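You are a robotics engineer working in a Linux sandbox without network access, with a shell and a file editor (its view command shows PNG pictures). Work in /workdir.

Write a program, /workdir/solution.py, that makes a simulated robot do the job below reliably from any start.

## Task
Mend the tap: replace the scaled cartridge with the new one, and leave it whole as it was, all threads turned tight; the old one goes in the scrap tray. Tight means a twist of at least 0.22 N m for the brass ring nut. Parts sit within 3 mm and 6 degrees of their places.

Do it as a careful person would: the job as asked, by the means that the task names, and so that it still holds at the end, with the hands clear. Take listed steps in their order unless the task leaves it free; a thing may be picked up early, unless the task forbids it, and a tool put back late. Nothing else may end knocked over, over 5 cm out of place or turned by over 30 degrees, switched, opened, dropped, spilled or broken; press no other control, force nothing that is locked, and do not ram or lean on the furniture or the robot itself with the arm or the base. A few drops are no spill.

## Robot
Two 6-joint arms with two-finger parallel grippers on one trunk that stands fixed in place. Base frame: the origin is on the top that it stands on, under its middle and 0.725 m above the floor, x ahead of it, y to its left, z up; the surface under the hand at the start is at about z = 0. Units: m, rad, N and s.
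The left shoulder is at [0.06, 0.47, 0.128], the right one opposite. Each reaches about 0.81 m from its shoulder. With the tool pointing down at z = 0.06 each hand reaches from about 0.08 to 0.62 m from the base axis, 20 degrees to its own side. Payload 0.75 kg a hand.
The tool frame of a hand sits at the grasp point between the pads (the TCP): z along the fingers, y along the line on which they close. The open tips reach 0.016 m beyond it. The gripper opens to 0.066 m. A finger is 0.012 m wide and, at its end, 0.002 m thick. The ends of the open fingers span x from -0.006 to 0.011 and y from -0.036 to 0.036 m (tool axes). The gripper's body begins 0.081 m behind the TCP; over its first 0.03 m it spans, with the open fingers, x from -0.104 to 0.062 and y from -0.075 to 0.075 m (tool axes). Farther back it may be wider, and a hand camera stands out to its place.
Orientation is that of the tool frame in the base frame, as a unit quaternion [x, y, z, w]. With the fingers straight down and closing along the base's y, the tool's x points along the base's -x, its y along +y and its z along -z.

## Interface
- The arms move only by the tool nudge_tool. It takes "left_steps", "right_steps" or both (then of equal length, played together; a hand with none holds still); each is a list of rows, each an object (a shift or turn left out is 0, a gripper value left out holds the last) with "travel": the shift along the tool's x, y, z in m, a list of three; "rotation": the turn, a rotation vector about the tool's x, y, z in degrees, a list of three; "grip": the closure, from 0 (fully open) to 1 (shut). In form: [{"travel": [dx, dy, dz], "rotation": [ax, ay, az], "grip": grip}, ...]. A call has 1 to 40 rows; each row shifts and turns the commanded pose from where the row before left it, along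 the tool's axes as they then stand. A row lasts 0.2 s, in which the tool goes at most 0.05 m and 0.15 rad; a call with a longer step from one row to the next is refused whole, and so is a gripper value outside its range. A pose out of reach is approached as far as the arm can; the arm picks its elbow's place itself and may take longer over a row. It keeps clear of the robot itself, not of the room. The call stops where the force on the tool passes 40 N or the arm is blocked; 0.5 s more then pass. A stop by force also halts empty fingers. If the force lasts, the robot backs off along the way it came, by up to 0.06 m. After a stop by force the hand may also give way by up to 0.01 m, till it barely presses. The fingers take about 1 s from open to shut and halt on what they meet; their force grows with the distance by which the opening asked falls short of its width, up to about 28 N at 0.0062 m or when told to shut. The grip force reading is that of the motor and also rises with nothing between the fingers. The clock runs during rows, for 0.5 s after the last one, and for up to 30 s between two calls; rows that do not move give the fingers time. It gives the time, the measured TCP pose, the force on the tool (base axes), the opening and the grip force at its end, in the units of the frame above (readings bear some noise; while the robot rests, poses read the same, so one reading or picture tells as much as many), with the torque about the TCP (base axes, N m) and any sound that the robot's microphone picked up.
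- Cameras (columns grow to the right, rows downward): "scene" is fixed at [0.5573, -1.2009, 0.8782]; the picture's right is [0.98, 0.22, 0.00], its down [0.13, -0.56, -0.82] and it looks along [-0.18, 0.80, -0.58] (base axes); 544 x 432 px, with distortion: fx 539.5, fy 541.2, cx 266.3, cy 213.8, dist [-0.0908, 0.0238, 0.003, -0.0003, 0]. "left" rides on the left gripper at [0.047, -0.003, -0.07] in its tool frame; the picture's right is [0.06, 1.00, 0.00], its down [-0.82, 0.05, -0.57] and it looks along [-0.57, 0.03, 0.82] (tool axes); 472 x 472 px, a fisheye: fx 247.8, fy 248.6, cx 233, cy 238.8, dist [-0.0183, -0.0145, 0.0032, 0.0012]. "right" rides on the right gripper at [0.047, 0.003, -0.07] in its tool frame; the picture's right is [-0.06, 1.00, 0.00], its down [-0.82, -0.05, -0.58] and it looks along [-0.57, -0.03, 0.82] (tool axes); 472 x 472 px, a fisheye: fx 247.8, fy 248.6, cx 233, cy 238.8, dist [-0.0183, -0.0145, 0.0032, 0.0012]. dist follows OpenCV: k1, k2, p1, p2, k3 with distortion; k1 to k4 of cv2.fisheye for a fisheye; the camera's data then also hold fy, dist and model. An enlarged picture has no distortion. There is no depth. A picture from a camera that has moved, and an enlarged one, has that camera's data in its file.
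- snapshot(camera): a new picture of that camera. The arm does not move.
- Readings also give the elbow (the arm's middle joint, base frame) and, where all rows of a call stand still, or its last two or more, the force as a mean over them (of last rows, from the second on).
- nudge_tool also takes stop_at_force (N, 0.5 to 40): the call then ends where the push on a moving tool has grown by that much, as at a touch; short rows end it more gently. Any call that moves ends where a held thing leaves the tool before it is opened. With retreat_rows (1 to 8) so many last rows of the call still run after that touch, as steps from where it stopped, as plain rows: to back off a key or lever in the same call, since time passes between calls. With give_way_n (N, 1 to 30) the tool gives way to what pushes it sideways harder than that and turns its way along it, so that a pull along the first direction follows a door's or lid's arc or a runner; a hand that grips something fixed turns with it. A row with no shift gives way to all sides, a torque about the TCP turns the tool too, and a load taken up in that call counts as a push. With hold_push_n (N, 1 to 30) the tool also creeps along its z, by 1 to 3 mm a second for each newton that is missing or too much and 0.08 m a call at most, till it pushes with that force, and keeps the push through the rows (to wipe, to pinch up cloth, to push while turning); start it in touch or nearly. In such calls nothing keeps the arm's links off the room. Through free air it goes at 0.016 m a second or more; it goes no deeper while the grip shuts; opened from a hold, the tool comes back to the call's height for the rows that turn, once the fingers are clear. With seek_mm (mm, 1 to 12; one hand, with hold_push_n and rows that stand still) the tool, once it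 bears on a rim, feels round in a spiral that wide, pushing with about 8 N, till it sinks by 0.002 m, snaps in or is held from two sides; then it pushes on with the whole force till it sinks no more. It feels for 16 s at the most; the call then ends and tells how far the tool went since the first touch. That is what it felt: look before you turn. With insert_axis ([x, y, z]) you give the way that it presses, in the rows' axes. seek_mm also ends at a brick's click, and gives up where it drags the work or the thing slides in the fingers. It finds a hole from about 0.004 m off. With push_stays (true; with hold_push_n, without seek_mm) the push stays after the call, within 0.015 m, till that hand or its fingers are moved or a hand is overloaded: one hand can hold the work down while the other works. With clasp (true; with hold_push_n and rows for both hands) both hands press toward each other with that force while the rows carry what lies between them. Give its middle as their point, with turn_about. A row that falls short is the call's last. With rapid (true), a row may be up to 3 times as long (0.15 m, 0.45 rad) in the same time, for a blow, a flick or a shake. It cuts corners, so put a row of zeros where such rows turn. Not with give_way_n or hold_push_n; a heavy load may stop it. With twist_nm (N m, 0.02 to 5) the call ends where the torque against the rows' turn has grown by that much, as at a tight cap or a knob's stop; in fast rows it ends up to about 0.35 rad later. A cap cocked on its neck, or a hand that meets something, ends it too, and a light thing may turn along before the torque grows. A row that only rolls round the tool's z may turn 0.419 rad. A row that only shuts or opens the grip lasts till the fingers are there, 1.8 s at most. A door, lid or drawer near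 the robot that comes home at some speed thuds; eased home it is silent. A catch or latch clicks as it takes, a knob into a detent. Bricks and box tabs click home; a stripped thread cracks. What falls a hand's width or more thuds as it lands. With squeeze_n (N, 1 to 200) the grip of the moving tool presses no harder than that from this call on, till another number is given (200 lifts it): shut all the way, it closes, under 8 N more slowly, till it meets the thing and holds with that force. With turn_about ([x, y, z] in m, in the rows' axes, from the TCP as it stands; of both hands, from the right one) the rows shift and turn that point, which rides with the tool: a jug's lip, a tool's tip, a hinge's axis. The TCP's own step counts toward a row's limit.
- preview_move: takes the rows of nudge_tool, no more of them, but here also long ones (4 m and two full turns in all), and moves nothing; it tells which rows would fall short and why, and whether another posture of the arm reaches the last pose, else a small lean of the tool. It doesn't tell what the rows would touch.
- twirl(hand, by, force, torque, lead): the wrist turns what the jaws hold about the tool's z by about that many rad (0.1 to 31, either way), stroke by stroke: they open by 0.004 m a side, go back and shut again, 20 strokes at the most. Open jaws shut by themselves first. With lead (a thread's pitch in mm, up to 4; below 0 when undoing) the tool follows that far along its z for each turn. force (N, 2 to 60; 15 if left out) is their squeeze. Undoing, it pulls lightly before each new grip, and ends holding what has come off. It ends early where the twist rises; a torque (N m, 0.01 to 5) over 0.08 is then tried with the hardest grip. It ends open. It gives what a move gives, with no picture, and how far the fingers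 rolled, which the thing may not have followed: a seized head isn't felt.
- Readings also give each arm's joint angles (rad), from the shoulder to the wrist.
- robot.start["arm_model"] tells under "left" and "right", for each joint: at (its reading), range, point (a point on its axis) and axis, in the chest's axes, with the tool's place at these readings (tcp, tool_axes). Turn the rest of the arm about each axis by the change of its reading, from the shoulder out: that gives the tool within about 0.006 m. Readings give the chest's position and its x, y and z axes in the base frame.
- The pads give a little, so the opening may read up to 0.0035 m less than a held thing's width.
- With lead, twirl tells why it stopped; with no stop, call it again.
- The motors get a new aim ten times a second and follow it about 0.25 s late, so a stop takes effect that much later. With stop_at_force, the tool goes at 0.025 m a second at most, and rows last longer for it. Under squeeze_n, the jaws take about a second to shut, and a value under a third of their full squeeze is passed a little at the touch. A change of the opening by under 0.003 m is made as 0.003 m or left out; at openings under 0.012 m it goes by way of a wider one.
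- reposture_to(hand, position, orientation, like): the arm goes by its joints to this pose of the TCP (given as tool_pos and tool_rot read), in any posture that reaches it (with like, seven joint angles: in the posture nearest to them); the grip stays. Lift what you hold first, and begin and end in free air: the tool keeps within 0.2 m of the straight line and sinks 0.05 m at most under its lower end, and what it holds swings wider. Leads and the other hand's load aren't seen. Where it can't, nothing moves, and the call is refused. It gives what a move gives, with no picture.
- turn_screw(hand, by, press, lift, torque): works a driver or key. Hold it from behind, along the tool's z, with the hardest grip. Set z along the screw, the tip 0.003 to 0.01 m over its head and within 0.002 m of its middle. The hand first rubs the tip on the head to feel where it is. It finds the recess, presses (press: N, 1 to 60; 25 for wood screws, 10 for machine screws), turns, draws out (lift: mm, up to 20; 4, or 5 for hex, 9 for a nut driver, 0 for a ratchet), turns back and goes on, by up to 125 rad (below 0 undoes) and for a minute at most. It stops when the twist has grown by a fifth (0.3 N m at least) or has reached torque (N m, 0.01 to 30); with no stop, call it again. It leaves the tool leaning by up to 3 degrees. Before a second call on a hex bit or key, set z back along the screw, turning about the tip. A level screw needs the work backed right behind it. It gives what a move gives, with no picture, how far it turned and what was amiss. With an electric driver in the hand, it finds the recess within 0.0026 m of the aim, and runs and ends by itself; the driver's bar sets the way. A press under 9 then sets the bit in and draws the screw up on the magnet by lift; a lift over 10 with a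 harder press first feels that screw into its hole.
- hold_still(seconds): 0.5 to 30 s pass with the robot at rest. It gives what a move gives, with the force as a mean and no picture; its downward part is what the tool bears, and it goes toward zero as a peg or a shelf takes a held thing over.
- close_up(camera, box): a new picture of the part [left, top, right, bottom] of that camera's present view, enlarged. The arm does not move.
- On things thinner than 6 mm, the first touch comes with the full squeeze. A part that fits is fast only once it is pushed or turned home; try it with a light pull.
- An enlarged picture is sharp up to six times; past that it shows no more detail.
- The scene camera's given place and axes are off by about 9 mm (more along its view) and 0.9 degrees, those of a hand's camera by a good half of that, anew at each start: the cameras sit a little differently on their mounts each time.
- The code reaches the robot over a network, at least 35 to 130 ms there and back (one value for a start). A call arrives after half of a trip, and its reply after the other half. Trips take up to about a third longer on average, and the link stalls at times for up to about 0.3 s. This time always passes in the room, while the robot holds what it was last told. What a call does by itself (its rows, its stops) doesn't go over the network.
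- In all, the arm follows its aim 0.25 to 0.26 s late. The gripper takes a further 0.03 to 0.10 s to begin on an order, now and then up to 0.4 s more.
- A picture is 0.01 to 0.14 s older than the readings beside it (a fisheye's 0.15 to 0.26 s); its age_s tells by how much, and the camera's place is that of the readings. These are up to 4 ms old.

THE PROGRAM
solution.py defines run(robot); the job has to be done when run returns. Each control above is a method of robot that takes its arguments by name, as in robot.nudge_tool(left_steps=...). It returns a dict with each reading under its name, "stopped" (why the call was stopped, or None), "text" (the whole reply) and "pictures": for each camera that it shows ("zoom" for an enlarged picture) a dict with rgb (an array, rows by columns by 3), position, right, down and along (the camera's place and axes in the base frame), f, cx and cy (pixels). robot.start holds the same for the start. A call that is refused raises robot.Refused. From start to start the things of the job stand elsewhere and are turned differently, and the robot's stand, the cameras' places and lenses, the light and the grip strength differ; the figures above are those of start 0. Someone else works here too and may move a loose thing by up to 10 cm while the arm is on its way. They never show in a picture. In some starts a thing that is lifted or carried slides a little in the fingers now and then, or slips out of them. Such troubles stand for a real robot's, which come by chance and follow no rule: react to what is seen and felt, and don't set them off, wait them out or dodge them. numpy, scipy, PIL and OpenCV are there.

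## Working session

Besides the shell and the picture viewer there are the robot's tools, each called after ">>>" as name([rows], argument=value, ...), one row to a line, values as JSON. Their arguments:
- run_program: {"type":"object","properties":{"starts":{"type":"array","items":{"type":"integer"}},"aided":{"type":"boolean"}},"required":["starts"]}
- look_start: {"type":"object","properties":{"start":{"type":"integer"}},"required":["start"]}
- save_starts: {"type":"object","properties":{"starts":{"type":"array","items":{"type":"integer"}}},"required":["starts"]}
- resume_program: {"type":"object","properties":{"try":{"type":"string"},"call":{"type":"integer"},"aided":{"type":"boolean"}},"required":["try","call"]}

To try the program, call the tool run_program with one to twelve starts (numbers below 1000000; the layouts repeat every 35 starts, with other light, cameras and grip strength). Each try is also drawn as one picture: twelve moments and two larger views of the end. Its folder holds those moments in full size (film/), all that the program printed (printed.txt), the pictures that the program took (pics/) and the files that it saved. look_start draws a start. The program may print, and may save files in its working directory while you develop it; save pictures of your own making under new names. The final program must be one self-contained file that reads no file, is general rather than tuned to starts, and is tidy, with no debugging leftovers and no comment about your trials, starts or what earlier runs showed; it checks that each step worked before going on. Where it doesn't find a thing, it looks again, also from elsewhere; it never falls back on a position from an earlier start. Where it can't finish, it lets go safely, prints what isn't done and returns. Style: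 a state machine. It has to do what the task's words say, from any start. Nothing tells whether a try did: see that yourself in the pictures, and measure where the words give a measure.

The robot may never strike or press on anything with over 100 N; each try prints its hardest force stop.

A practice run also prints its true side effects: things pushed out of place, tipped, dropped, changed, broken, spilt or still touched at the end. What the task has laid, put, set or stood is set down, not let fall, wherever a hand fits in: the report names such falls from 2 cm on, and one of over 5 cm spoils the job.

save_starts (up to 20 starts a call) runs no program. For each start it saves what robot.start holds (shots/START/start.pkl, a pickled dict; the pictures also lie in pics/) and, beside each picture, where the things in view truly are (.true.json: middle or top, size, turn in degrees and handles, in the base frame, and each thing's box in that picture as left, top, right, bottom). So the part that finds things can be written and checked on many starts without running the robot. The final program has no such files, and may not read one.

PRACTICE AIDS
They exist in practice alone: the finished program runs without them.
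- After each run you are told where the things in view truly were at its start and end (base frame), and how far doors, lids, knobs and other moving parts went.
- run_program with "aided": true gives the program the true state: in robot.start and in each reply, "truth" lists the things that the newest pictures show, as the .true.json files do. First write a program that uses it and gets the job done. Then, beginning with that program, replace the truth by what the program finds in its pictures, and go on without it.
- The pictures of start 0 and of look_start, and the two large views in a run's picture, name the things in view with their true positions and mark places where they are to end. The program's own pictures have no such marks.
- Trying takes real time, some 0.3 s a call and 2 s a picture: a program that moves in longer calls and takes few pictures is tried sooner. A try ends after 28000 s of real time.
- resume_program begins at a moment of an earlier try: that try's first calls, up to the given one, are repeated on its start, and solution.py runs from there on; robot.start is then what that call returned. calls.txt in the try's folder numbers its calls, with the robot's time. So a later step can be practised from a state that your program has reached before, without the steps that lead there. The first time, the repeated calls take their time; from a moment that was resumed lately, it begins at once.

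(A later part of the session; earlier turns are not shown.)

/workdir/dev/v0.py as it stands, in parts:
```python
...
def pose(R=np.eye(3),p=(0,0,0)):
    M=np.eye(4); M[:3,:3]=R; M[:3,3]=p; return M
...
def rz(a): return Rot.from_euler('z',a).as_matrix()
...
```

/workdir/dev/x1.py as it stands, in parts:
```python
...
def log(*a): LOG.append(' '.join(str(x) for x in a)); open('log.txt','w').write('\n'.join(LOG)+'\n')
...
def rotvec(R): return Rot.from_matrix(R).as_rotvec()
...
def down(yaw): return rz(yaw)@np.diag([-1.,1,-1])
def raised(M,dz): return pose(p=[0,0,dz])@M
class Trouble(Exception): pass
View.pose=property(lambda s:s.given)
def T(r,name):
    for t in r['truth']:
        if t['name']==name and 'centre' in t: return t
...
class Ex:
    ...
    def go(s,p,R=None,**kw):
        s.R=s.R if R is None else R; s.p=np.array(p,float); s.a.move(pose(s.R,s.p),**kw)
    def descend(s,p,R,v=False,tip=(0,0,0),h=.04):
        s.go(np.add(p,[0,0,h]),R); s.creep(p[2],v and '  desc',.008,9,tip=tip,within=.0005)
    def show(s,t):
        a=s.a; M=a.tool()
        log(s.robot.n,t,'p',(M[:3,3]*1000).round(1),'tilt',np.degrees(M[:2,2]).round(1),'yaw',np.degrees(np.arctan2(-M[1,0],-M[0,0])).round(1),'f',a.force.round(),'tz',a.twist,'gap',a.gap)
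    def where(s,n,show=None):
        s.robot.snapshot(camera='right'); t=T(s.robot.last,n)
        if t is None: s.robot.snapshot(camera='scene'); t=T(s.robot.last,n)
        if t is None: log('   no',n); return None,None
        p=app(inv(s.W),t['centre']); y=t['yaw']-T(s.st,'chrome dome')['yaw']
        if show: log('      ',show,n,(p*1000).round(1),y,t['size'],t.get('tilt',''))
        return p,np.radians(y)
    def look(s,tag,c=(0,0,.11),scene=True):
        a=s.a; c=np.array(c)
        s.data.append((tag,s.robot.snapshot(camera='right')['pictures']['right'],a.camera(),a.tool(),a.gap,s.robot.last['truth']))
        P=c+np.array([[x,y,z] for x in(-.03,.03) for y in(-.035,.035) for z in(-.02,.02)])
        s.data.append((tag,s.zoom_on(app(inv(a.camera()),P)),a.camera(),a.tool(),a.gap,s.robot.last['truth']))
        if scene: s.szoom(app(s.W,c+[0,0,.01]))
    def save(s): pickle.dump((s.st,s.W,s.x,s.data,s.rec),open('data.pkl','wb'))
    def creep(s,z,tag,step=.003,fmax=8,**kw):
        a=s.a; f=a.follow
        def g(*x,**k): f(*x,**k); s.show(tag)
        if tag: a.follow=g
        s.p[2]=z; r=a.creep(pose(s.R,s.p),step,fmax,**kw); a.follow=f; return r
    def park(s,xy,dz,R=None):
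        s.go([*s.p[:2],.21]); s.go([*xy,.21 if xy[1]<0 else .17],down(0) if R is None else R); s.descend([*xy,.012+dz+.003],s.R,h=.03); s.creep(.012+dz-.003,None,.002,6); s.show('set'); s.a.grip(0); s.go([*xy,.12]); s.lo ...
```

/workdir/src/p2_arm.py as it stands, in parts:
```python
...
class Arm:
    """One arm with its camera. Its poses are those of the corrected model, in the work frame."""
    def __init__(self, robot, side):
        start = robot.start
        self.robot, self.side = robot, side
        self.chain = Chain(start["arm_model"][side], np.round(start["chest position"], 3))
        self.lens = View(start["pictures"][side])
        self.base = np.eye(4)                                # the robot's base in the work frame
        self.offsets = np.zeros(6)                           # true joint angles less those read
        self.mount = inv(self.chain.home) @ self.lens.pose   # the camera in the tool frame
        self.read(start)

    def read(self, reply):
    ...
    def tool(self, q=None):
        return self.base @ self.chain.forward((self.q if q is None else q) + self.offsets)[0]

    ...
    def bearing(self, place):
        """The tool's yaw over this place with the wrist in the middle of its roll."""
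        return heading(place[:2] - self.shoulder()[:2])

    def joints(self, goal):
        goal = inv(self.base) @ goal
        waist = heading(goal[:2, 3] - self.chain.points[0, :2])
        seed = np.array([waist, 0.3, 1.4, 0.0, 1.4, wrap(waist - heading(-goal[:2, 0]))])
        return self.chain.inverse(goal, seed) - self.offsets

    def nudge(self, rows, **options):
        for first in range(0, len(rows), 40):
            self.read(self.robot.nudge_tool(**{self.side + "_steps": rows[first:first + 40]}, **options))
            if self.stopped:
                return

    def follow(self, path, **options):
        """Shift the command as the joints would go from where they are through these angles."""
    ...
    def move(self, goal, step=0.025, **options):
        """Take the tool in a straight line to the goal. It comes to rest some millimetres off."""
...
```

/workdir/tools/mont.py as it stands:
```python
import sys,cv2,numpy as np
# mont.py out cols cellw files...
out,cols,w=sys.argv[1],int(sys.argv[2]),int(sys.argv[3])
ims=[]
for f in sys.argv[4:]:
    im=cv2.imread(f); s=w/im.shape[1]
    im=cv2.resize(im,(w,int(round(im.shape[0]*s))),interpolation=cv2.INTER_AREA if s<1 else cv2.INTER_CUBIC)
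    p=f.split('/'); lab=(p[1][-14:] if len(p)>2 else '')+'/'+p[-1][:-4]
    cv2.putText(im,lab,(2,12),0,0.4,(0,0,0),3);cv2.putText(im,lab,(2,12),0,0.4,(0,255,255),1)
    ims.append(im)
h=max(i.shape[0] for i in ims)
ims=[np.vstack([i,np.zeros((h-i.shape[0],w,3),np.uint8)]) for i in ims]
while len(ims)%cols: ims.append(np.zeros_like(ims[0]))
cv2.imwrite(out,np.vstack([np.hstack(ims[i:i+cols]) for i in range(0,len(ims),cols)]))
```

```bash
cd /workdir; tools/lg 014
```

```text
calib 10 0.2887389081352688 [6.83 -2.22 -4.47 1.76] [0.24 0.19 -0.36 -2.64 -0.84 -0.38] [2.77 -1.17 1.66] [-0.06 0.28 -0.01]
22 desc p [0.3 1.2 177 ] tilt [0.2 0.1] yaw 0.3 f [0 1 3] tz -0.02 gap 0.066
23 desc p [0.7 -0.4 169.7] tilt [0.6 -0 ] yaw 0.2 f [1 1 3] tz 0.06 gap 0.066
24 desc p [1.1 0.2 161.6] tilt [0.4 -0.3] yaw 0.2 f [1 1 3] tz 0.12 gap 0.066
25 desc p [0 -0.6 153 ] tilt [0.1 0 ] yaw -0.1 f [0 1 3] tz 0.01 gap 0.066
26 desc p [0.5 -0.1 144.6] tilt [0.2 0.1] yaw -0.1 f [0 1 3] tz 0.01 gap 0.066
27 desc p [0.5 0.2 141.9] tilt [0.1 0.1] yaw -0.1 f [1 1 3] tz 0.05 gap 0.066
28 desc p [0.5 0.5 140.7] tilt [0.1 0.1] yaw -0.0 f [1 1 3] tz 0.02 gap 0.066
29 desc p [0.3 -0.6 139.3] tilt [0.1 -0.1] yaw -0.1 f [2 1 3] tz 0.1 gap 0.066
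30 desc p [-0.9 0.2 139.5] tilt [-0.2 0.2] yaw 0.0 f [-0 1 2] tz -0.1 gap 0.066
31 desc p [-0.7 -0.1 139.1] tilt [-0.3 0.1] yaw 0.1 f [-3 -0 1] tz -0.09 gap 0.066
32 desc p [-0.1 -1.2 138.1] tilt [-0.2 -0.4] yaw -0.2 f [-2 -1 -0] tz -0.08 gap 0.066
33 desc p [-0.1 -1.2 138.1] tilt [-0.2 -0.4] yaw -0.2 f [-2 -2 -0] tz -0.01 gap 0.066
34 desc p [-0.2 1.4 137.7] tilt [-0.3 0.3] yaw -0.3 f [-0 0 0] tz -0.04 gap 0.066
35 desc p [0.6 -0.2 137.7] tilt [-0.1 -0.1] yaw -0.1 f [0 -0 1] tz -0.08 gap 0.066
36 desc p [0.6 -0.2 137.7] tilt [-0.1 -0.1] yaw -0.1 f [2 1 1] tz -0.01 gap 0.066
37 desc p [-1.4 0.4 137.2] tilt [-0.5 0 ] yaw -0.1 f [5 4 1] tz -0.07 gap 0.066
38 desc p [-1.4 0.4 137.2] tilt [-0.5 0 ] yaw -0.1 f [3 3 1] tz -0.12 gap 0.066
39 desc p [-0.1 -0.3 137.1] tilt [-0.1 -0.2] yaw 0.1 f [4 3 1] tz -0.03 gap 0.066
40 grip lever p [-0.1 0.2 137 ] tilt [-0.1 -0.1] yaw 0.2 f [4 3 1] tz 0.03 gap 0.0413
41 pull p [-0.1 0.1 137 ] tilt [-0.1 -0.1] yaw 0.1 f [4 2 -3] tz 0.03 gap 0.0413
42 pull p [-0.1 0 137.2] tilt [-0.1 -0.1] yaw 0.1 f [5 4 -9] tz -0.03 gap 0.0413
43 pull p [-0.3 -0.1 137.2] tilt [-0.2 -0.2] yaw 0.2 f [4 5 -18] tz -0.01 gap 0.0413
44 HEARD pop
44 pull p [-0.1 -1.4 143.2] tilt [0.2 -0.3] yaw -0.5 f [5 5 -11] tz 0.05 gap 0.0413
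45 pull p [-0.2 -1.4 144.5] tilt [0.1 -0.3] yaw -0.4 f [5 5 -8] tz -0.07 gap 0.0413
46 pull p [-0.1 -1.6 148.8] tilt [-0 -0.5] yaw -0.4 f [2 1 -7] tz -0.05 gap 0.0413
47 pull p [-0.4 -1.1 151.7] tilt [-0.1 -0.4] yaw 0.3 f [3 2 -7] tz -0.09 gap 0.0413
48 pull p [-1.8 -1.9 156 ] tilt [-0.3 -0.2] yaw 0.2 f [1 1 -5] tz -0.01 gap 0.0413
71 set p [61.2 -128.8 28 ] tilt [0.3 0.1] yaw 0.4 f [3 1 9] tz -0.02 gap 0.0413
94 grip dome p [0.2 -0.7 112.1] tilt [0.3 -0.3] yaw -0.1 f [-1 -1 1] tz 0.06 gap 0.0558
95 pull p [0.2 -0.7 112.1] tilt [0.3 -0.3] yaw -0.1 f [-2 -2 -6] tz 0.09 gap 0.0558
96 pull p [0.2 -0.8 112.1] tilt [0.2 -0.2] yaw 0.0 f [1 1 -8] tz -0.24 gap 0.0558
97 pull p [0.3 -0.8 112.1] tilt [0.1 -0.2] yaw -0.1 f [-1 -0 -17] tz -0.19 gap 0.0558
98 HEARD pop
98 pull p [-0.2 -0.3 117.6] tilt [-0.4 -0.5] yaw -0.1 f [-1 -1 -6] tz -0.05 gap 0.055
99 pull p [-0.6 -0.9 119.6] tilt [-0.4 -0.6] yaw -0.1 f [-0 -0 -5] tz -0.07 gap 0.055
100 pull p [-0.8 -1.2 123.3] tilt [-0.4 -0.6] yaw -0.1 f [-0 -0 -5] tz -0.03 gap 0.055
101 pull p [-0.6 -0.9 125.9] tilt [-0.1 -0.1] yaw 0.0 f [1 1 -4] tz -0.09 gap 0.055
111 set p [89.7 -210.2 26.8] tilt [-0.1 0 ] yaw -0.3 f [-3 -0 10] tz 0.1 gap 0.055
125 grip nut p [1.1 0.1 117.9] tilt [0.1 0 ] yaw -75.1 f [0 0 2] tz 0.04 gap 0.0473
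126 turn p [2 -0.3 119 ] tilt [0.1 0 ] yaw -135.5 f [-1 -1 -4] tz -0.1 gap 0.0473
127 open p [0.6 -2.7 118.9] tilt [-0.4 -0.7] yaw -135.3 f [-2 -2 -2] tz 0.09 gap 0.066
128 back p [0.6 -2.1 118.9] tilt [-0.4 -0.5] yaw -74.6 f [4 2 1] tz 0.04 gap 0.066
129 grip nut p [1.8 -1.8 119.1] tilt [-0.2 -0.4] yaw -75.1 f [2 1 -0] tz 0.07 gap 0.0473
130 turn p [0.5 -1.6 120 ] tilt [-0.3 -0.6] yaw -135.5 f [2 3 -0] tz -0.11 gap 0.0473
131 open p [0.2 -1.9 120 ] tilt [-0.4 -0.7] yaw -135.2 f [2 2 -1] tz -0.02 gap 0.066
132 back p [-0.4 -2.4 120.1] tilt [-0.5 -0.8] yaw -74.4 f [1 -0 -1] tz 0.07 gap 0.066
133 grip nut p [1.7 -2.3 120.4] tilt [-0.1 -0.6] yaw -75.1 f [2 1 -1] tz -0.05 gap 0.0473
134 turn p [0.2 -2 121.7] tilt [-0.3 -0.8] yaw -135.7 f [2 2 1] tz -0.11 gap 0.0473
135 open p [0 -2.3 121.7] tilt [-0.4 -0.9] yaw -135.5 f [1 2 -0] tz -0.02 gap 0.066
136 back p [-0.4 -1.5 121.5] tilt [-0.5 -0.6] yaw -74.6 f [4 3 0] tz 0.07 gap 0.066
137 grip nut p [1.7 -1.7 121.7] tilt [-0.2 -0.5] yaw -75.2 f [2 2 -0] tz 0.1 gap 0.0475
138 turn p [0.6 -1.7 122.3] tilt [-0.4 -0.8] yaw -135.6 f [4 3 1] tz -0.07 gap 0.0473
157 set p [1.5 -209.2 30.7] tilt [0.3 0.3] yaw -0.3 f [0 -2 8] tz -0.02 gap 0.0473
172 grip old p [1.4 -0.8 133.2] tilt [-0.1 -0.2] yaw -0.0 f [1 1 4] tz -0.02 gap 0.0107
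189 out p [4.9 2.7 174.7] tilt [1.3 1.4] yaw 0.1 f [-1 0 -5] tz -0.07 gap 0.0107
205 set p [-95.3 280.7 77 ] tilt [1.4 11.7] yaw 82.0 f [1 2 8] tz -0.1 gap 0.0107
236 grip new p [-17.5 141.7 68.2] tilt [0.3 -0.3] yaw -0.0 f [2 3 0] tz 0.03 gap 0.0205
243 desc p [1.8 -0.7 210.4] tilt [0.1 0.4] yaw 0.2 f [3 4 3] tz 0.02 gap 0.0205
244 desc p [2.6 0.8 205.4] tilt [0.4 0.8] yaw -0.3 f [1 1 3] tz 0.1 gap 0.0205
245 desc p [2.6 0.5 197.4] tilt [0.4 0.8] yaw -0.3 f [-0 1 3] tz -0.09 gap 0.0205
246 desc p [2.7 1.1 189.8] tilt [0.4 0.8] yaw -0.3 f [1 0 3] tz 0.03 gap 0.0205
247 desc p [2.5 0.8 181.7] tilt [0.2 0.4] yaw -0.0 f [1 1 3] tz -0.07 gap 0.0205
248 desc p [2.2 0.6 175.7] tilt [0.2 0.5] yaw -0.0 f [1 1 3] tz -0.08 gap 0.0205
249 desc p [1.9 -0.2 173.7] tilt [-0.2 -0.1] yaw -0.0 f [-2 -1 0] tz 0.01 gap 0.0205
252 over p [1.9 -0.2 173.7] tilt [-0.2 -0.1] yaw -0.0 f [-2 -1 0] tz 0.01 gap 0.0205
 over new cartridge [0 0 149] 55.0 [0.035, 0.035, 0.063] 2
254 push p [2.6 1 172 ] tilt [-0.1 0 ] yaw -0.0 f [1 0 3] tz 0.0 gap 0.0205
255 push p [1.7 -0.3 167 ] tilt [-0.2 -0 ] yaw -0.0 f [2 1 2] tz 0.05 gap 0.0205
256 push p [1.3 -1 163 ] tilt [-0.2 -0.1] yaw -0.1 f [2 1 3] tz 0.06 gap 0.0205
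257 push p [2.3 -0.4 161.8] tilt [0 0] yaw -0.0 f [0 -1 7] tz 0.03 gap 0.0205
258 push p [3.4 -0.4 157 ] tilt [0.3 0 ] yaw -0.0 f [2 -1 6] tz 0.04 gap 0.0205
259 push p [3.3 -0.6 153.6] tilt [0.3 -0.1] yaw -0.0 f [1 -1 6] tz 0.09 gap 0.0205
260 push p [3 -0.6 148.9] tilt [0.3 -0 ] yaw -0.1 f [2 -2 6] tz 0.07 gap 0.0205
261 push p [1.8 -0.3 145.6] tilt [-0.1 0.1] yaw -0.2 f [1 -4 7] tz 0.02 gap 0.0205
262 push p [1.6 -0.2 142.3] tilt [-0 0.2] yaw -0.2 f [1 -3 7] tz -0.04 gap 0.0205
263 push p [1.6 -0.2 138 ] tilt [-0.1 0 ] yaw -0.2 f [1 -4 8] tz -0.03 gap 0.0205
264 push p [1.8 -0.3 132.9] tilt [0 0.2] yaw -0.1 f [1 -4 7] tz -0.06 gap 0.0205
265 push p [1.6 -0.3 129.9] tilt [-0.1 0 ] yaw -0.1 f [-0 -5 10] tz -0.02 gap 0.0205
266 push p [2 -0.3 129.6] tilt [0.1 0.1] yaw -0.1 f [-2 -8 19] tz -0.1 gap 0.0205
267 push p [2.2 -0.3 128.9] tilt [0.2 0.3] yaw -0.0 f [-4 -10 26] tz -0.09 gap 0.0205
 in new cartridge [1 0.2 106 ] 56.0 [0.035, 0.035, 0.063] 0
269 relax p [2.1 -0.2 128.9] tilt [0.2 0.3] yaw -0.0 f [-9 -13 19] tz -0.06 gap 0.0205
270 relax p [2.2 -0.1 128.8] tilt [-0 -0] yaw -0.0 f [-9 -14 14] tz 0.0 gap 0.0205
271 relax p [2.2 -0 128.7] tilt [-0.2 -0.3] yaw -0.0 f [-8 -12 9] tz 0.02 gap 0.0205
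272 relax p [2.2 -0 128.7] tilt [-0.2 -0.3] yaw 0.1 f [-4 -9 4] tz -0.07 gap 0.0205
 in new cartridge [1 0.2 106 ] 56.0 [0.035, 0.035, 0.063] 0
 parked brass ring nut [1.1 -209.1 19 ] 253.0 [0.05, 0.05, 0.014] 0
297 grip nut p [1.8 -208.6 28.9] tilt [0.3 0.3] yaw -0.2 f [0 -0 2] tz -0.02 gap 0.0473
 over brass ring nut [0.7 1.2 148 ] 118.0 [0.05, 0.05, 0.014] 0
322 push p [-0.4 0.4 132.2] tilt [0.2 0.2] yaw -134.3 f [1 1 3] tz 0.1 gap 0.0473
323 push p [1.1 0.2 128.3] tilt [0.4 -0.2] yaw -134.6 f [1 1 2] tz 0.1 gap 0.0473
324 push p [0.8 -0.4 125.2] tilt [0.4 -0.2] yaw -134.6 f [1 0 3] tz 0.08 gap 0.0473
325 push p [0.7 -0.2 124.4] tilt [0.3 -0.3] yaw -135.0 f [-1 -0 6] tz 0.1 gap 0.0473
326 push p [0.9 -1.2 120 ] tilt [-0 -0.1] yaw -135.4 f [-0 1 5] tz -0.12 gap 0.0473
327 push p [0.9 -1.2 120 ] tilt [-0 -0.1] yaw -135.5 f [-2 -2 11] tz 0.02 gap 0.0473
 on brass ring nut [0.2 -1 110 ] 119.0 [0.05, 0.05, 0.014] 0
332 turn p [0.7 -0.9 119.9] tilt [-0.1 -0 ] yaw -165.3 f [-0 -1 13] tz 0.18 gap 0.0473
333 turn p [0.7 -0.5 119.7] tilt [-0 0.1] yaw 165.2 f [0 0 13] tz 0.21 gap 0.0473
337 turn p [1.7 -0.5 119.1] tilt [0.1 0.1] yaw 45.2 f [2 0 10] tz 0.18 gap 0.0473
339 turn p [1.8 -0.9 118.9] tilt [-0 0.1] yaw -14.8 f [2 1 10] tz 0.21 gap 0.0473
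340 turn p [1.8 -1.1 118.8] tilt [-0.1 0.1] yaw -45.4 f [-0 -2 10] tz 0.2 gap 0.0473
341 turn p [1.5 -1.3 118.7] tilt [-0.1 0 ] yaw -75.6 f [-1 -2 10] tz 0.16 gap 0.0473
 turned brass ring nut [1.2 -0.7 109 ] 179.0 [0.05, 0.05, 0.014] 0
343 open p [0.8 -0.1 116 ] tilt [-0.6 0 ] yaw -75.9 f [1 0 5] tz 0.01 gap 0.066
345 regrip p [0.8 -1.2 114.6] tilt [-0.5 -0.3] yaw -136.0 f [2 1 1] tz -0.14 gap 0.047
347 turn p [0.7 -0.4 114.9] tilt [-0.5 0 ] yaw 164.9 f [0 0 0] tz 0.19 gap 0.047
355 turn p [1.5 -1.4 113.6] tilt [-0.4 -0.3] yaw -75.2 f [2 2 0] tz 0.17 gap 0.047
 turned brass ring nut [0.2 -1 108 ] 239.0 [0.05, 0.05, 0.014] 0
357 open p [1.1 -2 113.8] tilt [-0.5 -0.5] yaw -75.4 f [1 0 1] tz 0.06 gap 0.066
359 regrip p [0.7 -1 113.8] tilt [-0.5 -0.2] yaw -136.0 f [2 1 1] tz -0.16 gap 0.047
361 turn p [0.8 -0.5 113.7] tilt [-0.6 0 ] yaw 164.9 f [1 -0 0] tz 0.19 gap 0.047
369 turn p [1.2 -1.3 113 ] tilt [-0.5 -0.2] yaw -75.5 f [3 3 -0] tz 0.15 gap 0.047
 turned brass ring nut [0.2 -1 107 ] -60.0 [0.05, 0.05, 0.014] 0
371 open p [0.5 -2.4 112.9] tilt [-0.8 -0.5] yaw -75.6 f [2 0 -1] tz 0.04 gap 0.066
373 regrip p [-0.1 -1.9 113 ] tilt [-0.8 -0.4] yaw -135.7 f [2 1 0] tz -0.14 gap 0.047
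376 turn p [0.2 0.1 112.8] tilt [-0.5 0 ] yaw 135.1 f [2 3 -0] tz 0.19 gap 0.047
380 turn p [-3.7 -1.8 112.9] tilt [-1 -1] yaw 16.1 f [-1 -1 4] tz 0.54 gap 0.0475
 turned brass ring nut [0.2 -1 106 ] 108.0 [0.05, 0.05, 0.014] 0
 tight brass ring nut [0.2 -1 106 ] 108.0 [0.05, 0.05, 0.014] 0
 parked chrome dome [90.6 -210 24 ] 0.0 [0.056, 0.056, 0.023] 0
400 grip chrome dome p [89.7 -210.2 29.3] tilt [0 -0.2] yaw 0.3 f [-1 -1 2] tz 0.08 gap 0.055
 over chrome dome [0 0 156] -1.0 [0.056, 0.056, 0.023] 0
415 push p [0 0 159.6] tilt [-0.3 -0.1] yaw -0.3 f [0 1 3] tz -0.08 gap 0.055
416 push p [0 -0.6 155.5] tilt [-0.2 -0.1] yaw -0.3 f [0 1 3] tz -0.09 gap 0.055
417 push p [-0.3 -0.7 151.7] tilt [-0.2 -0.1] yaw -0.2 f [1 1 3] tz -0.02 gap 0.055
418 push p [0.4 0.2 147 ] tilt [-0 0.4] yaw -0.2 f [1 0 3] tz -0.09 gap 0.055
419 push p [0.4 0.3 143.1] tilt [-0 0.4] yaw -0.2 f [1 1 3] tz -0.1 gap 0.055
420 push p [0.6 0.6 139.7] tilt [0 0.4] yaw -0.2 f [1 0 3] tz -0.06 gap 0.055
421 push p [-0.8 0.9 135.4] tilt [-0.5 0.3] yaw -0.1 f [1 0 3] tz -0.06 gap 0.055
422 push p [-1.6 1 132 ] tilt [-0.2 0.1] yaw 0.3 f [1 -0 3] tz 0.09 gap 0.055
423 push p [-1.4 1.3 130.5] tilt [-0.1 0.2] yaw 0.3 f [2 2 12] tz -0.04 gap 0.055
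424 push p [-1.2 1.9 129.7] tilt [0.3 0.4] yaw 0.5 f [-1 -0 17] tz 0.0 gap 0.055
425 push p [-0.3 2 127.5] tilt [0.5 0.6] yaw 0.4 f [-2 0 18] tz 0.02 gap 0.0553
426 push p [0.8 2.2 122.3] tilt [0.7 0.3] yaw 0.5 f [-1 2 16] tz 0.0 gap 0.0558
427 push p [1.5 -0.8 113.6] tilt [0.4 -0.5] yaw 0.2 f [0 2 6] tz -0.01 gap 0.0555
428 push p [1.5 -1.1 112.6] tilt [0.4 -0.3] yaw 0.1 f [-1 0 14] tz 0.23 gap 0.0553
429 push p [1.8 -0.9 112.4] tilt [0.7 0.1] yaw -0.3 f [-1 -0 22] tz 0.04 gap 0.0553
430 push p [1.8 -0.9 112.5] tilt [0.6 0.2] yaw -0.4 f [-5 -3 28] tz 0.02 gap 0.0553
 in chrome dome [0 0 113] -5.0 [0.056, 0.056, 0.023] 8
432 relax p [1.9 -1 112.5] tilt [0.6 0.2] yaw -0.3 f [-5 -4 22] tz -0.08 gap 0.0553
433 relax p [2.3 -0.9 112.4] tilt [-0.1 0.1] yaw -0.4 f [-5 -5 14] tz 0.02 gap 0.0553
434 relax p [2.1 -0.8 112.5] tilt [-0.3 -0.1] yaw -0.7 f [-0 -4 7] tz 0.11 gap 0.0553
435 relax p [1.2 -1.4 112.8] tilt [-0.7 -0.2] yaw -0.6 f [3 -2 -3] tz -0.13 gap 0.0553
 in chrome dome [0 0 110] 3.0 [0.056, 0.056, 0.023] 0
 parked tap lever [34.8 -128.5 24 ] 1.0 [0.042, 0.096, 0.024] 0
452 grip tap lever p [58.8 -130.3 30.7] tilt [-0.4 0 ] yaw -0.2 f [-0 -0 3] tz 0.06 gap 0.041
 over tap lever [-24.7 0.4 154 ] 0.0 [0.042, 0.096, 0.024] 0
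467 push p [0.3 1.1 158.7] tilt [-0.1 0.3] yaw 0.0 f [0 1 2] tz 0.0 gap 0.041
468 push p [-0.1 0.6 156.1] tilt [-0.1 0.2] yaw 0.0 f [-2 -1 5] tz 0.08 gap 0.041
469 push p [0.4 0.6 154.7] tilt [0.1 0.2] yaw -0.4 f [0 -0 10] tz 0.07 gap 0.0405
470 push p [-0.6 -0.4 151.8] tilt [0 0] yaw -0.3 f [-2 -1 12] tz 0.02 gap 0.04
471 push p [-0.5 -0.5 151.7] tilt [0.2 0.2] yaw -0.2 f [-3 -2 20] tz -0.09 gap 0.04
472 push p [-0.4 -0.6 151 ] tilt [0.3 0.3] yaw 0.4 f [-7 -5 28] tz -0.07 gap 0.0403
 in tap lever [-14.1 -1.2 159 ] 1.0 [0.042, 0.096, 0.024] 35
474 relax p [-0.4 -0.5 150.9] tilt [0.3 0.3] yaw 0.4 f [-12 -10 20] tz -0.09 gap 0.0403
475 relax p [-0.3 -0.2 151 ] tilt [0 -0.2] yaw 0.4 f [-13 -10 14] tz 0.02 gap 0.0403
476 relax p [-0.1 -0.1 151 ] tilt [-0.3 -0.6] yaw 0.3 f [-12 -9 10] tz 0.13 gap 0.0403
477 relax p [-0 -0.1 151 ] tilt [-0.3 -0.6] yaw 0.2 f [-7 -5 1] tz 0.14 gap 0.0403
 in tap lever [-14.3 -0.2 159 ] 1.0 [0.042, 0.096, 0.024] 35
```

```bash
cd /workdir; ls runs/014_start9/pics/*.png | tail -32 | xargs -n1 basename | tr '\n' ' '; python tools/mont.py pics/a.png 4 400 $(ls runs/014_start9/pics/*zoom*.png | tail -12)
```

```text
372_right.png 373_zoom.png 374_zoom.png 375_right.png 387_right.png 402_right.png 417_right.png 428_right.png 433_right.png 434_zoom.png 435_zoom.png 436_right.png 438_right.png 460_right.png 461_zoom.png 462_zoom.png 463_right.png 480_right.png 488_right.png 489_zoom.png 490_zoom.png 491_right.png 493_right.png 514_right.png 515_zoom.png 516_zoom.png 517_right.png 524_right.png 531_right.png 532_zoom.png 533_zoom.png 534_right.png 
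```

View /workdir/pics/a.png

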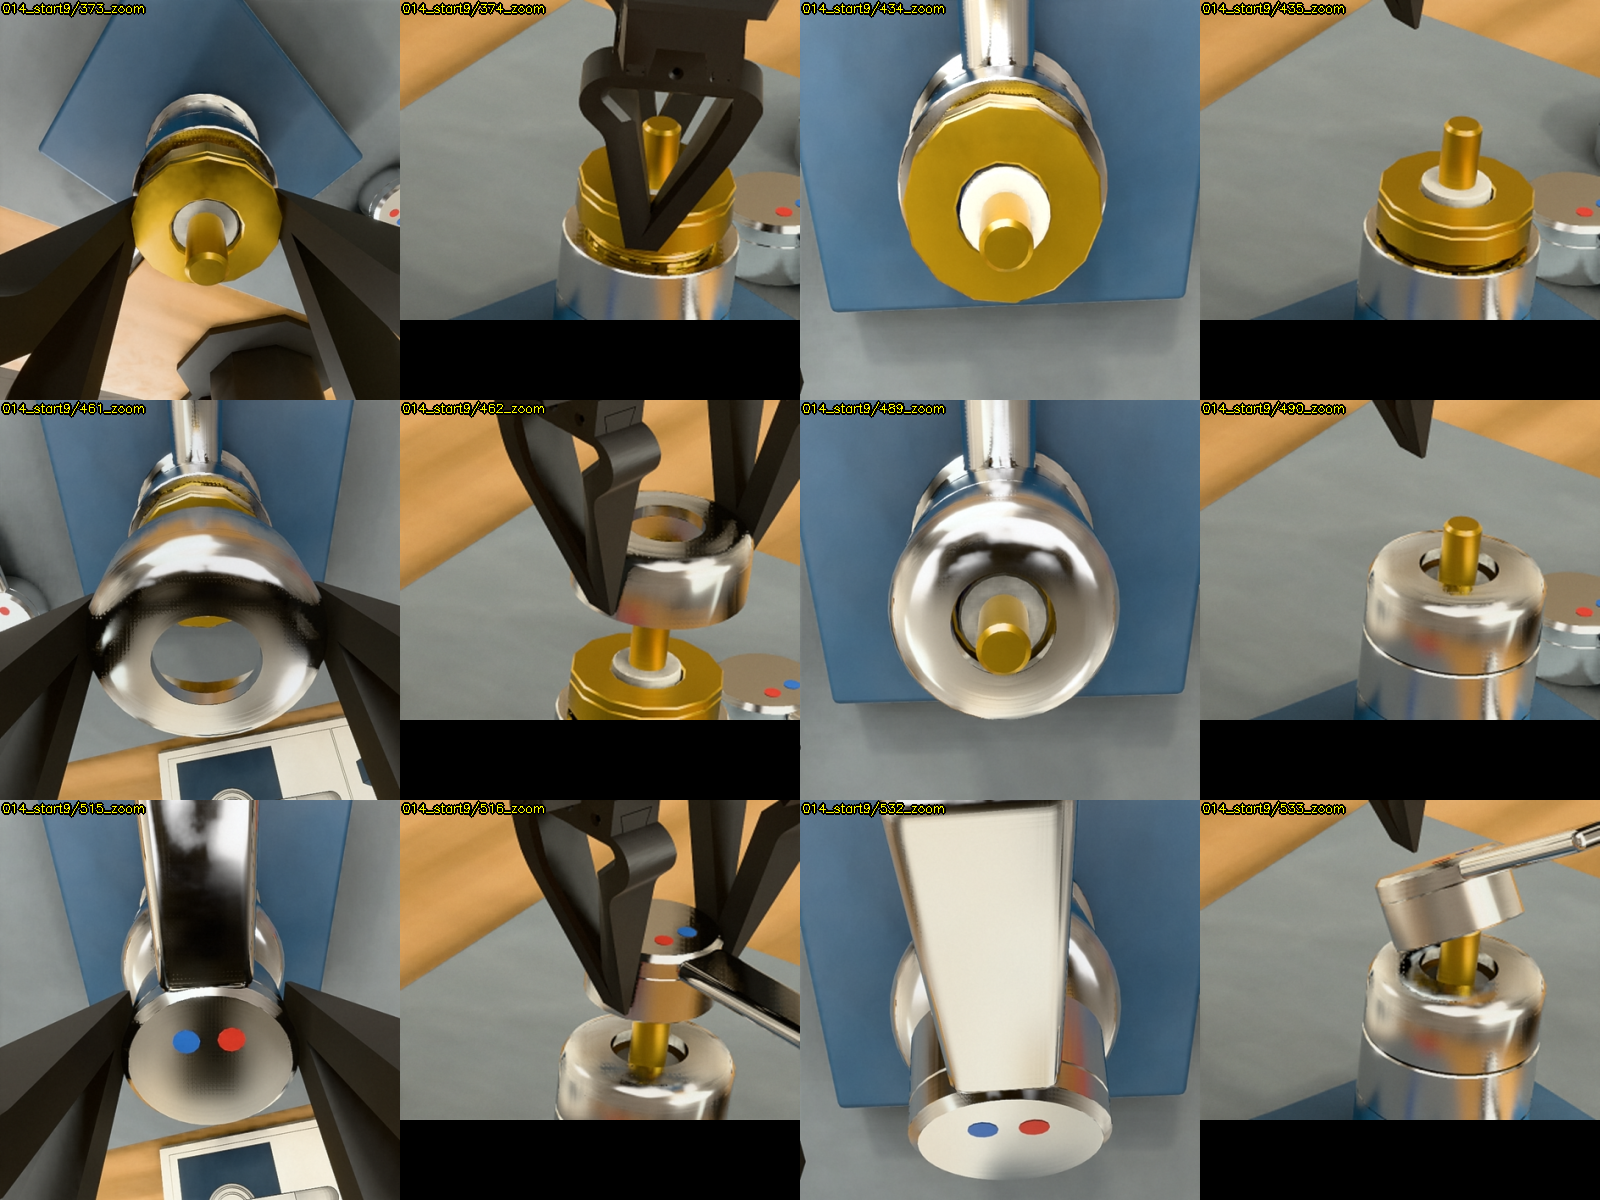

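```bash
cd /workdir
cd dev; cat v0.py x1.py ../src/p2_arm.py - > ../solution.py <<'E'
def run(robot):
    a=Arm(robot,'right')
    G=pose(down(0.6),[.35,-.2,.22]); a.move(raised(G,.05)); a.move(G)
    for j in(3,4):
        for d in(.0005,.001,.002,.003):
            for sg in(1,-1):
                Q=[a.q]
                for i in range(8): a.follow([a.q+sg*d*np.eye(6)[j]]); Q.append(a.q)
                D=np.diff(Q,axis=0)*1000
                log(j,sg*d*1000,D[:,j].round(1),'others',(D.sum(0)).round(1))
    for st in(.001,.002,.004):
      for rep in range(2):
        a.move(raised(G,.06)); a.move(raised(G,.03)); P=[a.tool()[:3,3]]; G1=a.tool()
        for i in range(10): a.follow([a.q+a.joints(raised(a.tool(),-st))-a.joints(a.tool())]); P.append(a.tool()[:3,3])
        P=(np.array(P)-P[0])@rz(a.q[0])*1000; log(st,'rad',P[1:,0].round(1),'tan',P[1:,1].round(1),'dz',np.diff(P[:,2]).round(1))
E
```

```text
(no output)
```

>>> run_program(starts=[9], aided=true)

```text
start 9: the program ran to its end; ended at 253 s after 202 calls; force stops 0; side effects: none; picture: runs/015_start9/film.png
truly, at the start (base frame, m): mixer tap body middle [0.253, -0.25, 0.06], turned -103.0 degrees; new cartridge middle [0.297, -0.114, 0.044], turned -52.0 degrees; chrome dome middle [0.284, -0.257, 0.109], turned -103.0 degrees; tap lever middle [0.258, -0.251, 0.133], turned -103.0 degrees; scrap tray top [0.261, 0.066, 0.016], turned -88.0 degrees; plumbing board middle [0.32, -0.182, 0.006], turned -88.0 degrees; tap leaflet middle [0.595, -0.15, 0.133], turned -90.0 degrees
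truly, at the end (base frame, m): mixer tap body middle [0.253, -0.25, 0.06], turned -103.0 degrees; new cartridge middle [0.297, -0.114, 0.044], turned -52.0 degrees; chrome dome middle [0.284, -0.257, 0.109], turned -103.0 degrees; tap lever middle [0.258, -0.251, 0.133], turned -103.0 degrees; scrap tray top [0.261, 0.066, 0.016], turned -88.0 degrees; plumbing board middle [0.32, -0.182, 0.006], turned -88.0 degrees; tap leaflet middle [0.595, -0.15, 0.133], turned -90.0 degrees; scrap tray middle [0.261, 0.066, 0.025], turned -88.0 degrees
```

```bash
cd /workdir; tools/lg 015 200 | sed 's/-0 /0 /g'
```

```text
3 0.5 [0 0 8 0 0 0 0 0] others [0.1 -0.3 1.1 8 -3 -13 ]
3 -0.5 [0 0 0 0 0 0 0 0] others [0 0 0 0 0 0]
3 1.0 [0 0 0 0.1 0 0 0 0 ] others [0.1 -0.1 0.1 0.1 0.2 0 ]
3 -1.0 [0 0 0 0 0 0 0 0] others [0 0 0 0 0 0]
3 2.0 [0 0 0 0 0 7.1 0 0 ] others [0.2 0.3 2.3 7.1 -0.7 0 ]
3 -2.0 [0 0 0 0 -7 0 0 0.1] others [0.1 -0.3 0.6 -7 0.6 0 ]
3 3.0 [0 0 0 7 0 0 6.9 0.1] others [-0.1 0.1 0.2 13.9 2.1 0 ]
3 -3.0 [0 0 0 -6.9 0 0 -5.3 0 ] others [-0.4 0.3 -0.5 -12.2 -3.6 0 ]
4 0.5 [0 0 0 0 0 0 0 -2.2] others [0.5 -0.8 3.1 -6.8 -2.2 0 ]
4 -0.5 [0 4.4 0 0.7 0 0 0 0 ] others [0 0.9 -1.2 0 5.1 0 ]
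4 1.0 [0 0 0 0 0 3.8 0 -0.7] others [0 -0.3 0.5 0 3.1 0 ]
4 -1.0 [0 0 0.3 0.4 0.3 0 -2.1 0 ] others [0.6 0.1 -0.6 0.3 -1 0 ]
4 2.0 [0 -4.3 0.3 -0.7 14.1 0 0 -2.8] others [-0.6 -0.3 1.2 -0.3 6.6 0 ]
4 -2.0 [0 1.5 0 -3.4 0 -2.2 0 0 ] others [0.3 0 -0.1 0.2 -4.1 0 ]
4 3.0 [0 0 4.4 0 4.8 -1.9 1.6 0.2] others [0.3 0.7 0.7 0.1 9.2 0 ]
4 -3.0 [2.1 0.9 -5 0.3 -3 -1.9 -0.1 -11.9] others [-0.6 -0.5 0 -0.3 -18.7 0 ]
0.001 rad [0.3 0.1 0 -0.1 -0.2 0.2 0.1 0.3 0.4 0.4] tan [-0.1 -0.1 0.1 0 -0.1 -0.1 -0.1 0 0.1 0.1] dz [-0.6 -1 -1.4 -1.5 -1 0 -2.6 -1.3 -1 0 ]
0.001 rad [0.3 0.5 0.9 1 0.5 0.8 0.9 1.2 0.7 1.1] tan [0 0 0 0 0.2 0 0.2 0.1 0 0 ] dz [0 -1.3 -0.5 -0.2 -2.5 -0.6 -1.1 -0.8 -1.8 -0.1]
0.002 rad [0.3 0.4 0.5 1 1.5 1.4 1.2 1.5 1.6 1.5] tan [0.1 0 0.1 -0.8 -0.9 -0.9 -0.9 -0.7 -0.7 -0.7] dz [-3.8 -2.4 -0.9 -2.1 -1.7 -2 -2.3 -1.1 -2.5 -2.8]
0.002 rad [0.2 0.2 -1 -1.1 -0.8 -0.9 -0.5 -0.6 -0.9 -0.7] tan [0.1 0 0 0 0 0.1 0 0 -0.2 0 ] dz [-1 -2.4 -2.4 -2 -1.9 -2 -0.7 -3 -2.6 -2 ]
0.004 rad [0.4 0.6 0.9 1 1.1 0.9 1.4 1.1 1.2 1.1] tan [0.3 0 0.1 0.1 0.1 0.3 0.2 0.4 0.1 0.1] dz [-5 -4.7 -5.4 -3.2 -4.6 -4.4 -4.5 -4.2 -4.2 -3.5]
0.004 rad [-0.1 -0.3 0 0.2 -0.2 0.6 0.2 -0.2 0.5 -0.3] tan [0 -0.3 -0.3 0.1 -0.2 -0.1 -0.1 -0.1 0 -0.1] dz [-4.7 -5.2 -5.4 -3.5 -5.1 -3.9 -4.2 -4.3 -3.4 -4.3]
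```

```bash
cd /workdir/src; python - <<'E'
s=open('p2_arm.py').read()
s=s[:s.index('    def creep(')]+'''    def miss(self, goal, tip):
        """How far, along the level, the tip (tool frame) is from where the goal would put it."""
        return (apply(goal, tip) - apply(self.tool(), tip)) * [1, 1, 0]

    def steer(self, goal, rise, tip=ORIGIN, gain=GAIN):
        """One short step up or down that also brings the tip nearer to its vertical at the goal."""
        here, miss, waist = self.tool(), self.miss(goal, tip), self.q[0]
        across = turned(self.bearing(here[:, 3]))[:, 1]
        shift = np.clip(gain * miss, -0.003, 0.003) + [0, 0, rise]
        if gain and self.waist_stuck and abs(miss @ across) > 0.0004:
            shift += 0.0004 * np.sign(miss @ across) * across
        lean = rotvec(here[:3, :3].T @ goal[:3, :3])
        lean = np.clip(gain * (lean - np.clip(lean, -DEAD, DEAD)), -0.01, 0.01)
        travel = here[:3, :3].T @ shift - np.cross(lean, tip)
        self.nudge([{"travel": (travel / ROWS).tolist(), "rotation": np.degrees(lean / ROWS).tolist()}] * ROWS + [{}] * 2)
        self.waist_stuck = abs(self.q[0] - waist) < 0.0005

    def grip(self, closure):
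        self.nudge([{"grip": float(closure)}])
'''
s=s.replace("        self.read(start)\n","        self.waist_stuck = False\n        self.read(start)\n")
open('p2_arm.py','w').write(s)
s=open('../dev/x1.py').read()
s=s.replace("class Trouble","ORIGIN=np.zeros(3); turned=rz; GAIN=.6; DEAD=.004; ROWS=2\nclass Trouble")
open('../dev/x1.py','w').write(s)
E
cd ../dev; cat v0.py x1.py ../src/p2_arm.py - > ../solution.py <<'E'
def run(robot):
    global DEAD,ROWS
    a=Arm(robot,'right'); rng=np.random.default_rng(0); tip=np.array([0,0,.02])
    for gain,DEAD,ROWS in((.6,.004,2),(.6,.004,1),(.6,.004,4),(.35,.004,2),(.6,0,2)):
        E=[];Z=[];TL=[]
        for rep in range(7):
            G=pose(down(rng.uniform(-1,2)),[rng.uniform(.27,.38),rng.uniform(-.3,-.06),.2]); a.move(raised(G,.06)); a.move(raised(G,.04)); e=[]
            R=rz(a.bearing(G[:,3]))
            for st in(8,8,8,5,3.5,2.5,1.6,1,1,1,1,1,1,0,0,0,0):
                a.steer(G,-st/1000,tip,gain); e.append([*(a.miss(G,tip)@R)[:2]*1000,a.tool()[2,3]*1000,np.degrees(np.hypot(*a.tool()[:2,2]))])
            E.append(e)
        E=np.array(E); r=np.sqrt((E**2).mean(0))
        log(gain,DEAD,ROWS,'\n rad',r[:,0].round(1),'\n tan',r[:,1].round(1),'sink',(E[:,-1,2]-E[:,-5,2]).mean().round(1),'tilt',r[9,3].round(2))
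E
```

```text
(no output)
```

>>> run_program(starts=[9], aided=true)

```text
start 9: the program crashed; ended at 912 s after 589 calls; force stops 0; side effects: none; picture: runs/016_start9/film.png
truly, at the start (base frame, m): mixer tap body middle [0.253, -0.25, 0.06], turned -103.0 degrees; new cartridge middle [0.297, -0.114, 0.044], turned -52.0 degrees; chrome dome middle [0.284, -0.257, 0.109], turned -103.0 degrees; tap lever middle [0.258, -0.251, 0.133], turned -103.0 degrees; scrap tray top [0.261, 0.066, 0.016], turned -88.0 degrees; plumbing board middle [0.32, -0.182, 0.006], turned -88.0 degrees; tap leaflet middle [0.595, -0.15, 0.133], turned -90.0 degrees
truly, at the end (base frame, m): mixer tap body middle [0.253, -0.25, 0.06], turned -103.0 degrees; new cartridge middle [0.297, -0.114, 0.044], turned -52.0 degrees; chrome dome middle [0.284, -0.257, 0.109], turned -103.0 degrees; tap lever middle [0.258, -0.251, 0.133], turned -103.0 degrees; scrap tray top [0.261, 0.066, 0.016], turned -88.0 degrees; plumbing board middle [0.32, -0.182, 0.006], turned -88.0 degrees; tap leaflet middle [0.595, -0.15, 0.133], turned -90.0 degrees; scrap tray middle [0.261, 0.066, 0.025], turned -88.0 degrees
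Traceback (most recent call last):
  File "solution.py", line 361, in run
    G=pose(down(rng.uniform(-1,2)),[rng.uniform(.27,.38),rng.uniform(-.3,-.06),.2]); a.move(raised(G,.06)); a.move(raised(G,.04)); e=[]
                                                                                     ~~~~~~^^^^^^^^^^^^^^^
  File "solution.py", line 325, in move
    last, here = self.joints(goal), self.tool()
                 ~~~~~~~~~~~^^^^^^
  File "solution.py", line 306, in joints
    return self.chain.inverse(goal, seed) - self.offsets
           ~~~~~~~~~~~~~~~~~~^^^^^^^^^^^^
  File "solution.py", line 262, in inverse
    raise Trouble("a pose is out of reach")
<run_path>.Trouble: a pose is out of reach
```

```bash
cd /workdir; tools/lg 016 200
```

```text
0.6 0.004 2 
 rad [1.6 0.7 0.7 0.5 0.6 0.4 0.5 0.5 0.3 0.3 0.6 0.5 0.5 0.4 0.4 0.5 0.6] 
 tan [0.8 1.2 0.9 0.7 0.6 0.5 0.5 0.5 0.6 0.6 0.6 0.6 0.6 0.5 0.8 0.9 0.7] sink -1.5 tilt 0.37
0.6 0.004 1 
 rad [1.6 0.9 0.3 0.5 0.3 0.5 0.3 0.4 0.3 0.5 0.4 0.4 0.4 0.4 0.4 0.5 0.5] 
 tan [1.1 1.1 1.3 0.8 0.5 0.5 0.6 0.8 0.7 0.4 0.5 0.5 0.4 0.4 0.4 0.4 0.3] sink -0.3 tilt 0.24
0.6 0.004 4 
 rad [1.6 1.1 0.7 0.3 0.5 0.4 0.4 0.2 0.3 0.4 0.4 0.4 0.4 0.4 0.4 0.5 0.5] 
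 tan [1 0.8 0.6 1.3 1.1 0.8 0.8 0.8 0.9 0.4 0.3 0.4 0.7 0.7 0.7 0.6 0.6] sink -1.0 tilt 0.28
0.35 0.004 2 
 rad [2.5 1.8 1.1 1.1 0.5 0.6 0.5 0.3 0.2 0.2 0.4 0.7 0.5 0.5 0.6 0.6 0.7] 
 tan [1.4 0.9 0.6 0.8 0.9 0.8 0.8 0.8 0.8 0.6 0.7 1.3 1 0.9 0.7 0.7 0.4] sink -0.1 tilt 0.29
```

```bash
cd /workdir; cd src; python - <<'E'
s=open('p2_arm.py').read()
s=s.replace('''self.nudge([{"travel": (travel / ROWS).tolist(), "rotation": np.degrees(lean / ROWS).tolist()}] * ROWS + [{}] * 2)''','''self.nudge([{"travel": travel.tolist(), "rotation": np.degrees(lean).tolist()}, {}, {}, {}])''')
s=s.replace("gain=GAIN","gain=0.6").replace("-DEAD, DEAD","-0.004, 0.004")
s=s.replace('''    def grip(''','''    def descend(self, goal, tip=ORIGIN, limit=TOUCH, fine=0.001, coarse=0.008):
        """Come down to the goal in ever shorter steps. False if something bears the tool before that."""
        for _ in range(60):
            left = self.tool()[2, 3] - goal[2, 3]
            if left < 0.0005:
                return True
            self.steer(goal, -np.clip(left / 3, fine, coarse), tip)
            if self.force[2] > limit or self.stopped:
                break
        return False

    def trim(self, goal, tip=ORIGIN, within=0.0005):
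        for _ in range(8):
            if np.linalg.norm(self.miss(goal, tip)) < within:
                return
            self.steer(goal, 0.0, tip)

    def pull(self, height, step=0.003, limit=34):
        """Draw the tool straight up by this much. False if it is held back."""
        goal = raised(self.tool(), height)
        for _ in range(40):
            if self.tool()[2, 3] > goal[2, 3]:
                return True
            self.steer(goal, step, gain=0.4)
            if self.force[2] < -limit or self.stopped:
                break
        return False

    def grip(''')
open('p2_arm.py','w').write(s)
s=open('../dev/x1.py').read()
s=s.replace("GAIN=.6; DEAD=.004; ROWS=2","TOUCH=6")
s=s[:s.index('    def descend(')]+'''    def descend(s,p,R,tip=(0,0,0),h=.04):
        s.go(np.add(p,[0,0,h]),R); s.p=np.array(p,float); G=pose(R,p); s.a.descend(G,np.array(tip),8); s.a.trim(G,np.array(tip))
'''+s[s.index('    def show('):s.index('    def creep(')]+'''    def park(s,xy,dz,R=None):
        s.go([*s.p[:2],.21]); s.go([*xy,.21 if xy[1]<0 else .17],down(0) if R is None else R); s.go([*xy,.04+dz]); s.a.descend(pose(s.R,[*xy,.012+dz-.003]),fine=.002); s.show('set'); s.a.grip(0); s.go([*xy,.12]); s.look('parked',(*xy,.025),False); s.go([*xy,.2 if xy[1]<0 else .17]); s.go([0,0,.2],down(0))
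'''
open('../dev/x1.py','w').write(s)
E
cd ../dev; cat > run17.py <<'E'
def capture(e,name,G,rim,depth,tip,offs):
    a=e.a; tip=np.array(tip)
    for off in offs:
        H=pose(p=[off[0]/1000,off[1]/1000,0])@G
        a.move(raised(H,rim+.025),step=.005); a.descend(raised(H,rim+.001),tip); a.trim(H,tip); o=[]
        for i in range(9):
            a.steer(H,-.0012,tip); z=(a.tool()[2,3]-G[2,3]-rim)*1000; m=-a.miss(G,tip)*1000; o.append((z,a.force[2],m))
            if a.force[2]>7.5 or z<-depth: break
        k=min(range(len(o)),key=lambda i:abs(o[i][0]+.5)); e.robot.snapshot(camera='right'); t=T(e.robot.last,name) or {}
        log(name[-5:],off,'at rim',o[k][2][:2].round(1),'end',o[-1][2][:2].round(1),' '.join('%.1f/%.0f'%x[:2] for x in o),'tilt',t.get('tilt'),a.gap)
        a.pull(max(0,G[2,3]+rim+.004-a.tool()[2,3]))
def home(e,name,G,rim,tip):
    a=e.a; tip=np.array(tip); a.move(raised(G,rim+.025),step=.005); a.descend(raised(G,rim+.001),tip); a.trim(G,tip); o=[]
    for i in range(30):
        a.steer(G,-.002,tip,.4); o.append(((a.tool()[2,3]-G[2,3])*1000,a.force[2]))
        if a.force[2]>28: break
    log('home',' '.join('%.1f/%.0f'%x[:2] for x in o)); e.show('home'); e.where(name,'home'); a.pull(rim+.005)
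def run(robot):
    e=Ex(robot); a=e.a
    offs=[(0,0),(1,0),(-1,0),(0,1),(0,-1),(0,2),(0,-2),(0,3),(-2,0),(2,0)]
    try:
        e.descend([.0025,0,.141],down(0)); a.grip(1); e.show('grip lever'); G=a.tool(); a.pull(.02)
        capture(e,'tap lever',G,.016,5,(.0025,0,.02),offs); home(e,'tap lever',G,.016,(.0025,0,.02)); e.park([.06,-.13],G[2,3]-.121)
        e.descend([.0025,0,.115],down(0)); a.grip(1); e.show('grip dome'); G=a.tool(); a.pull(.02)
        capture(e,'chrome dome',G,.016,5,(.0025,0,.018),offs); home(e,'chrome dome',G,.016,(.0025,0,.02)); e.park([.09,-.21],G[2,3]-.097)
    finally: e.save()
E
cat v0.py x1.py ../src/p2_arm.py run17.py > ../solution.py
```

```text
(no output)
```

>>> run_program(starts=[9], aided=true)

```text
start 9: the program ran to its end; ended at 1048 s after 732 calls; force stops 0; side effects: none; picture: runs/017_start9/film.png
truly, at the start (base frame, m): mixer tap body middle [0.253, -0.25, 0.06], turned -103.0 degrees; new cartridge middle [0.297, -0.114, 0.044], turned -52.0 degrees; chrome dome middle [0.284, -0.257, 0.109], turned -103.0 degrees; tap lever middle [0.258, -0.251, 0.133], turned -103.0 degrees; scrap tray top [0.261, 0.066, 0.016], turned -88.0 degrees; plumbing board middle [0.32, -0.182, 0.006], turned -88.0 degrees; tap leaflet middle [0.595, -0.15, 0.133], turned -90.0 degrees
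truly, at the end (base frame, m): mixer tap body middle [0.253, -0.25, 0.06], turned -103.0 degrees; new cartridge middle [0.297, -0.113, 0.044], turned -52.0 degrees; brass ring nut middle [0.284, -0.257, 0.106], turned -103.0 degrees; chrome dome middle [0.324, -0.479, 0.024], turned -103.0 degrees; tap lever middle [0.285, -0.39, 0.024], turned -102.0 degrees; scaled cartridge middle [0.284, -0.257, 0.105], turned -103.0 degrees; scrap tray top [0.261, 0.066, 0.016], turned -88.0 degrees; plumbing board middle [0.32, -0.182, 0.006], turned -88.0 degrees; tap leaflet middle [0.595, -0.15, 0.133], turned -90.0 degrees; scrap tray middle [0.261, 0.066, 0.025], turned -88.0 degrees
```

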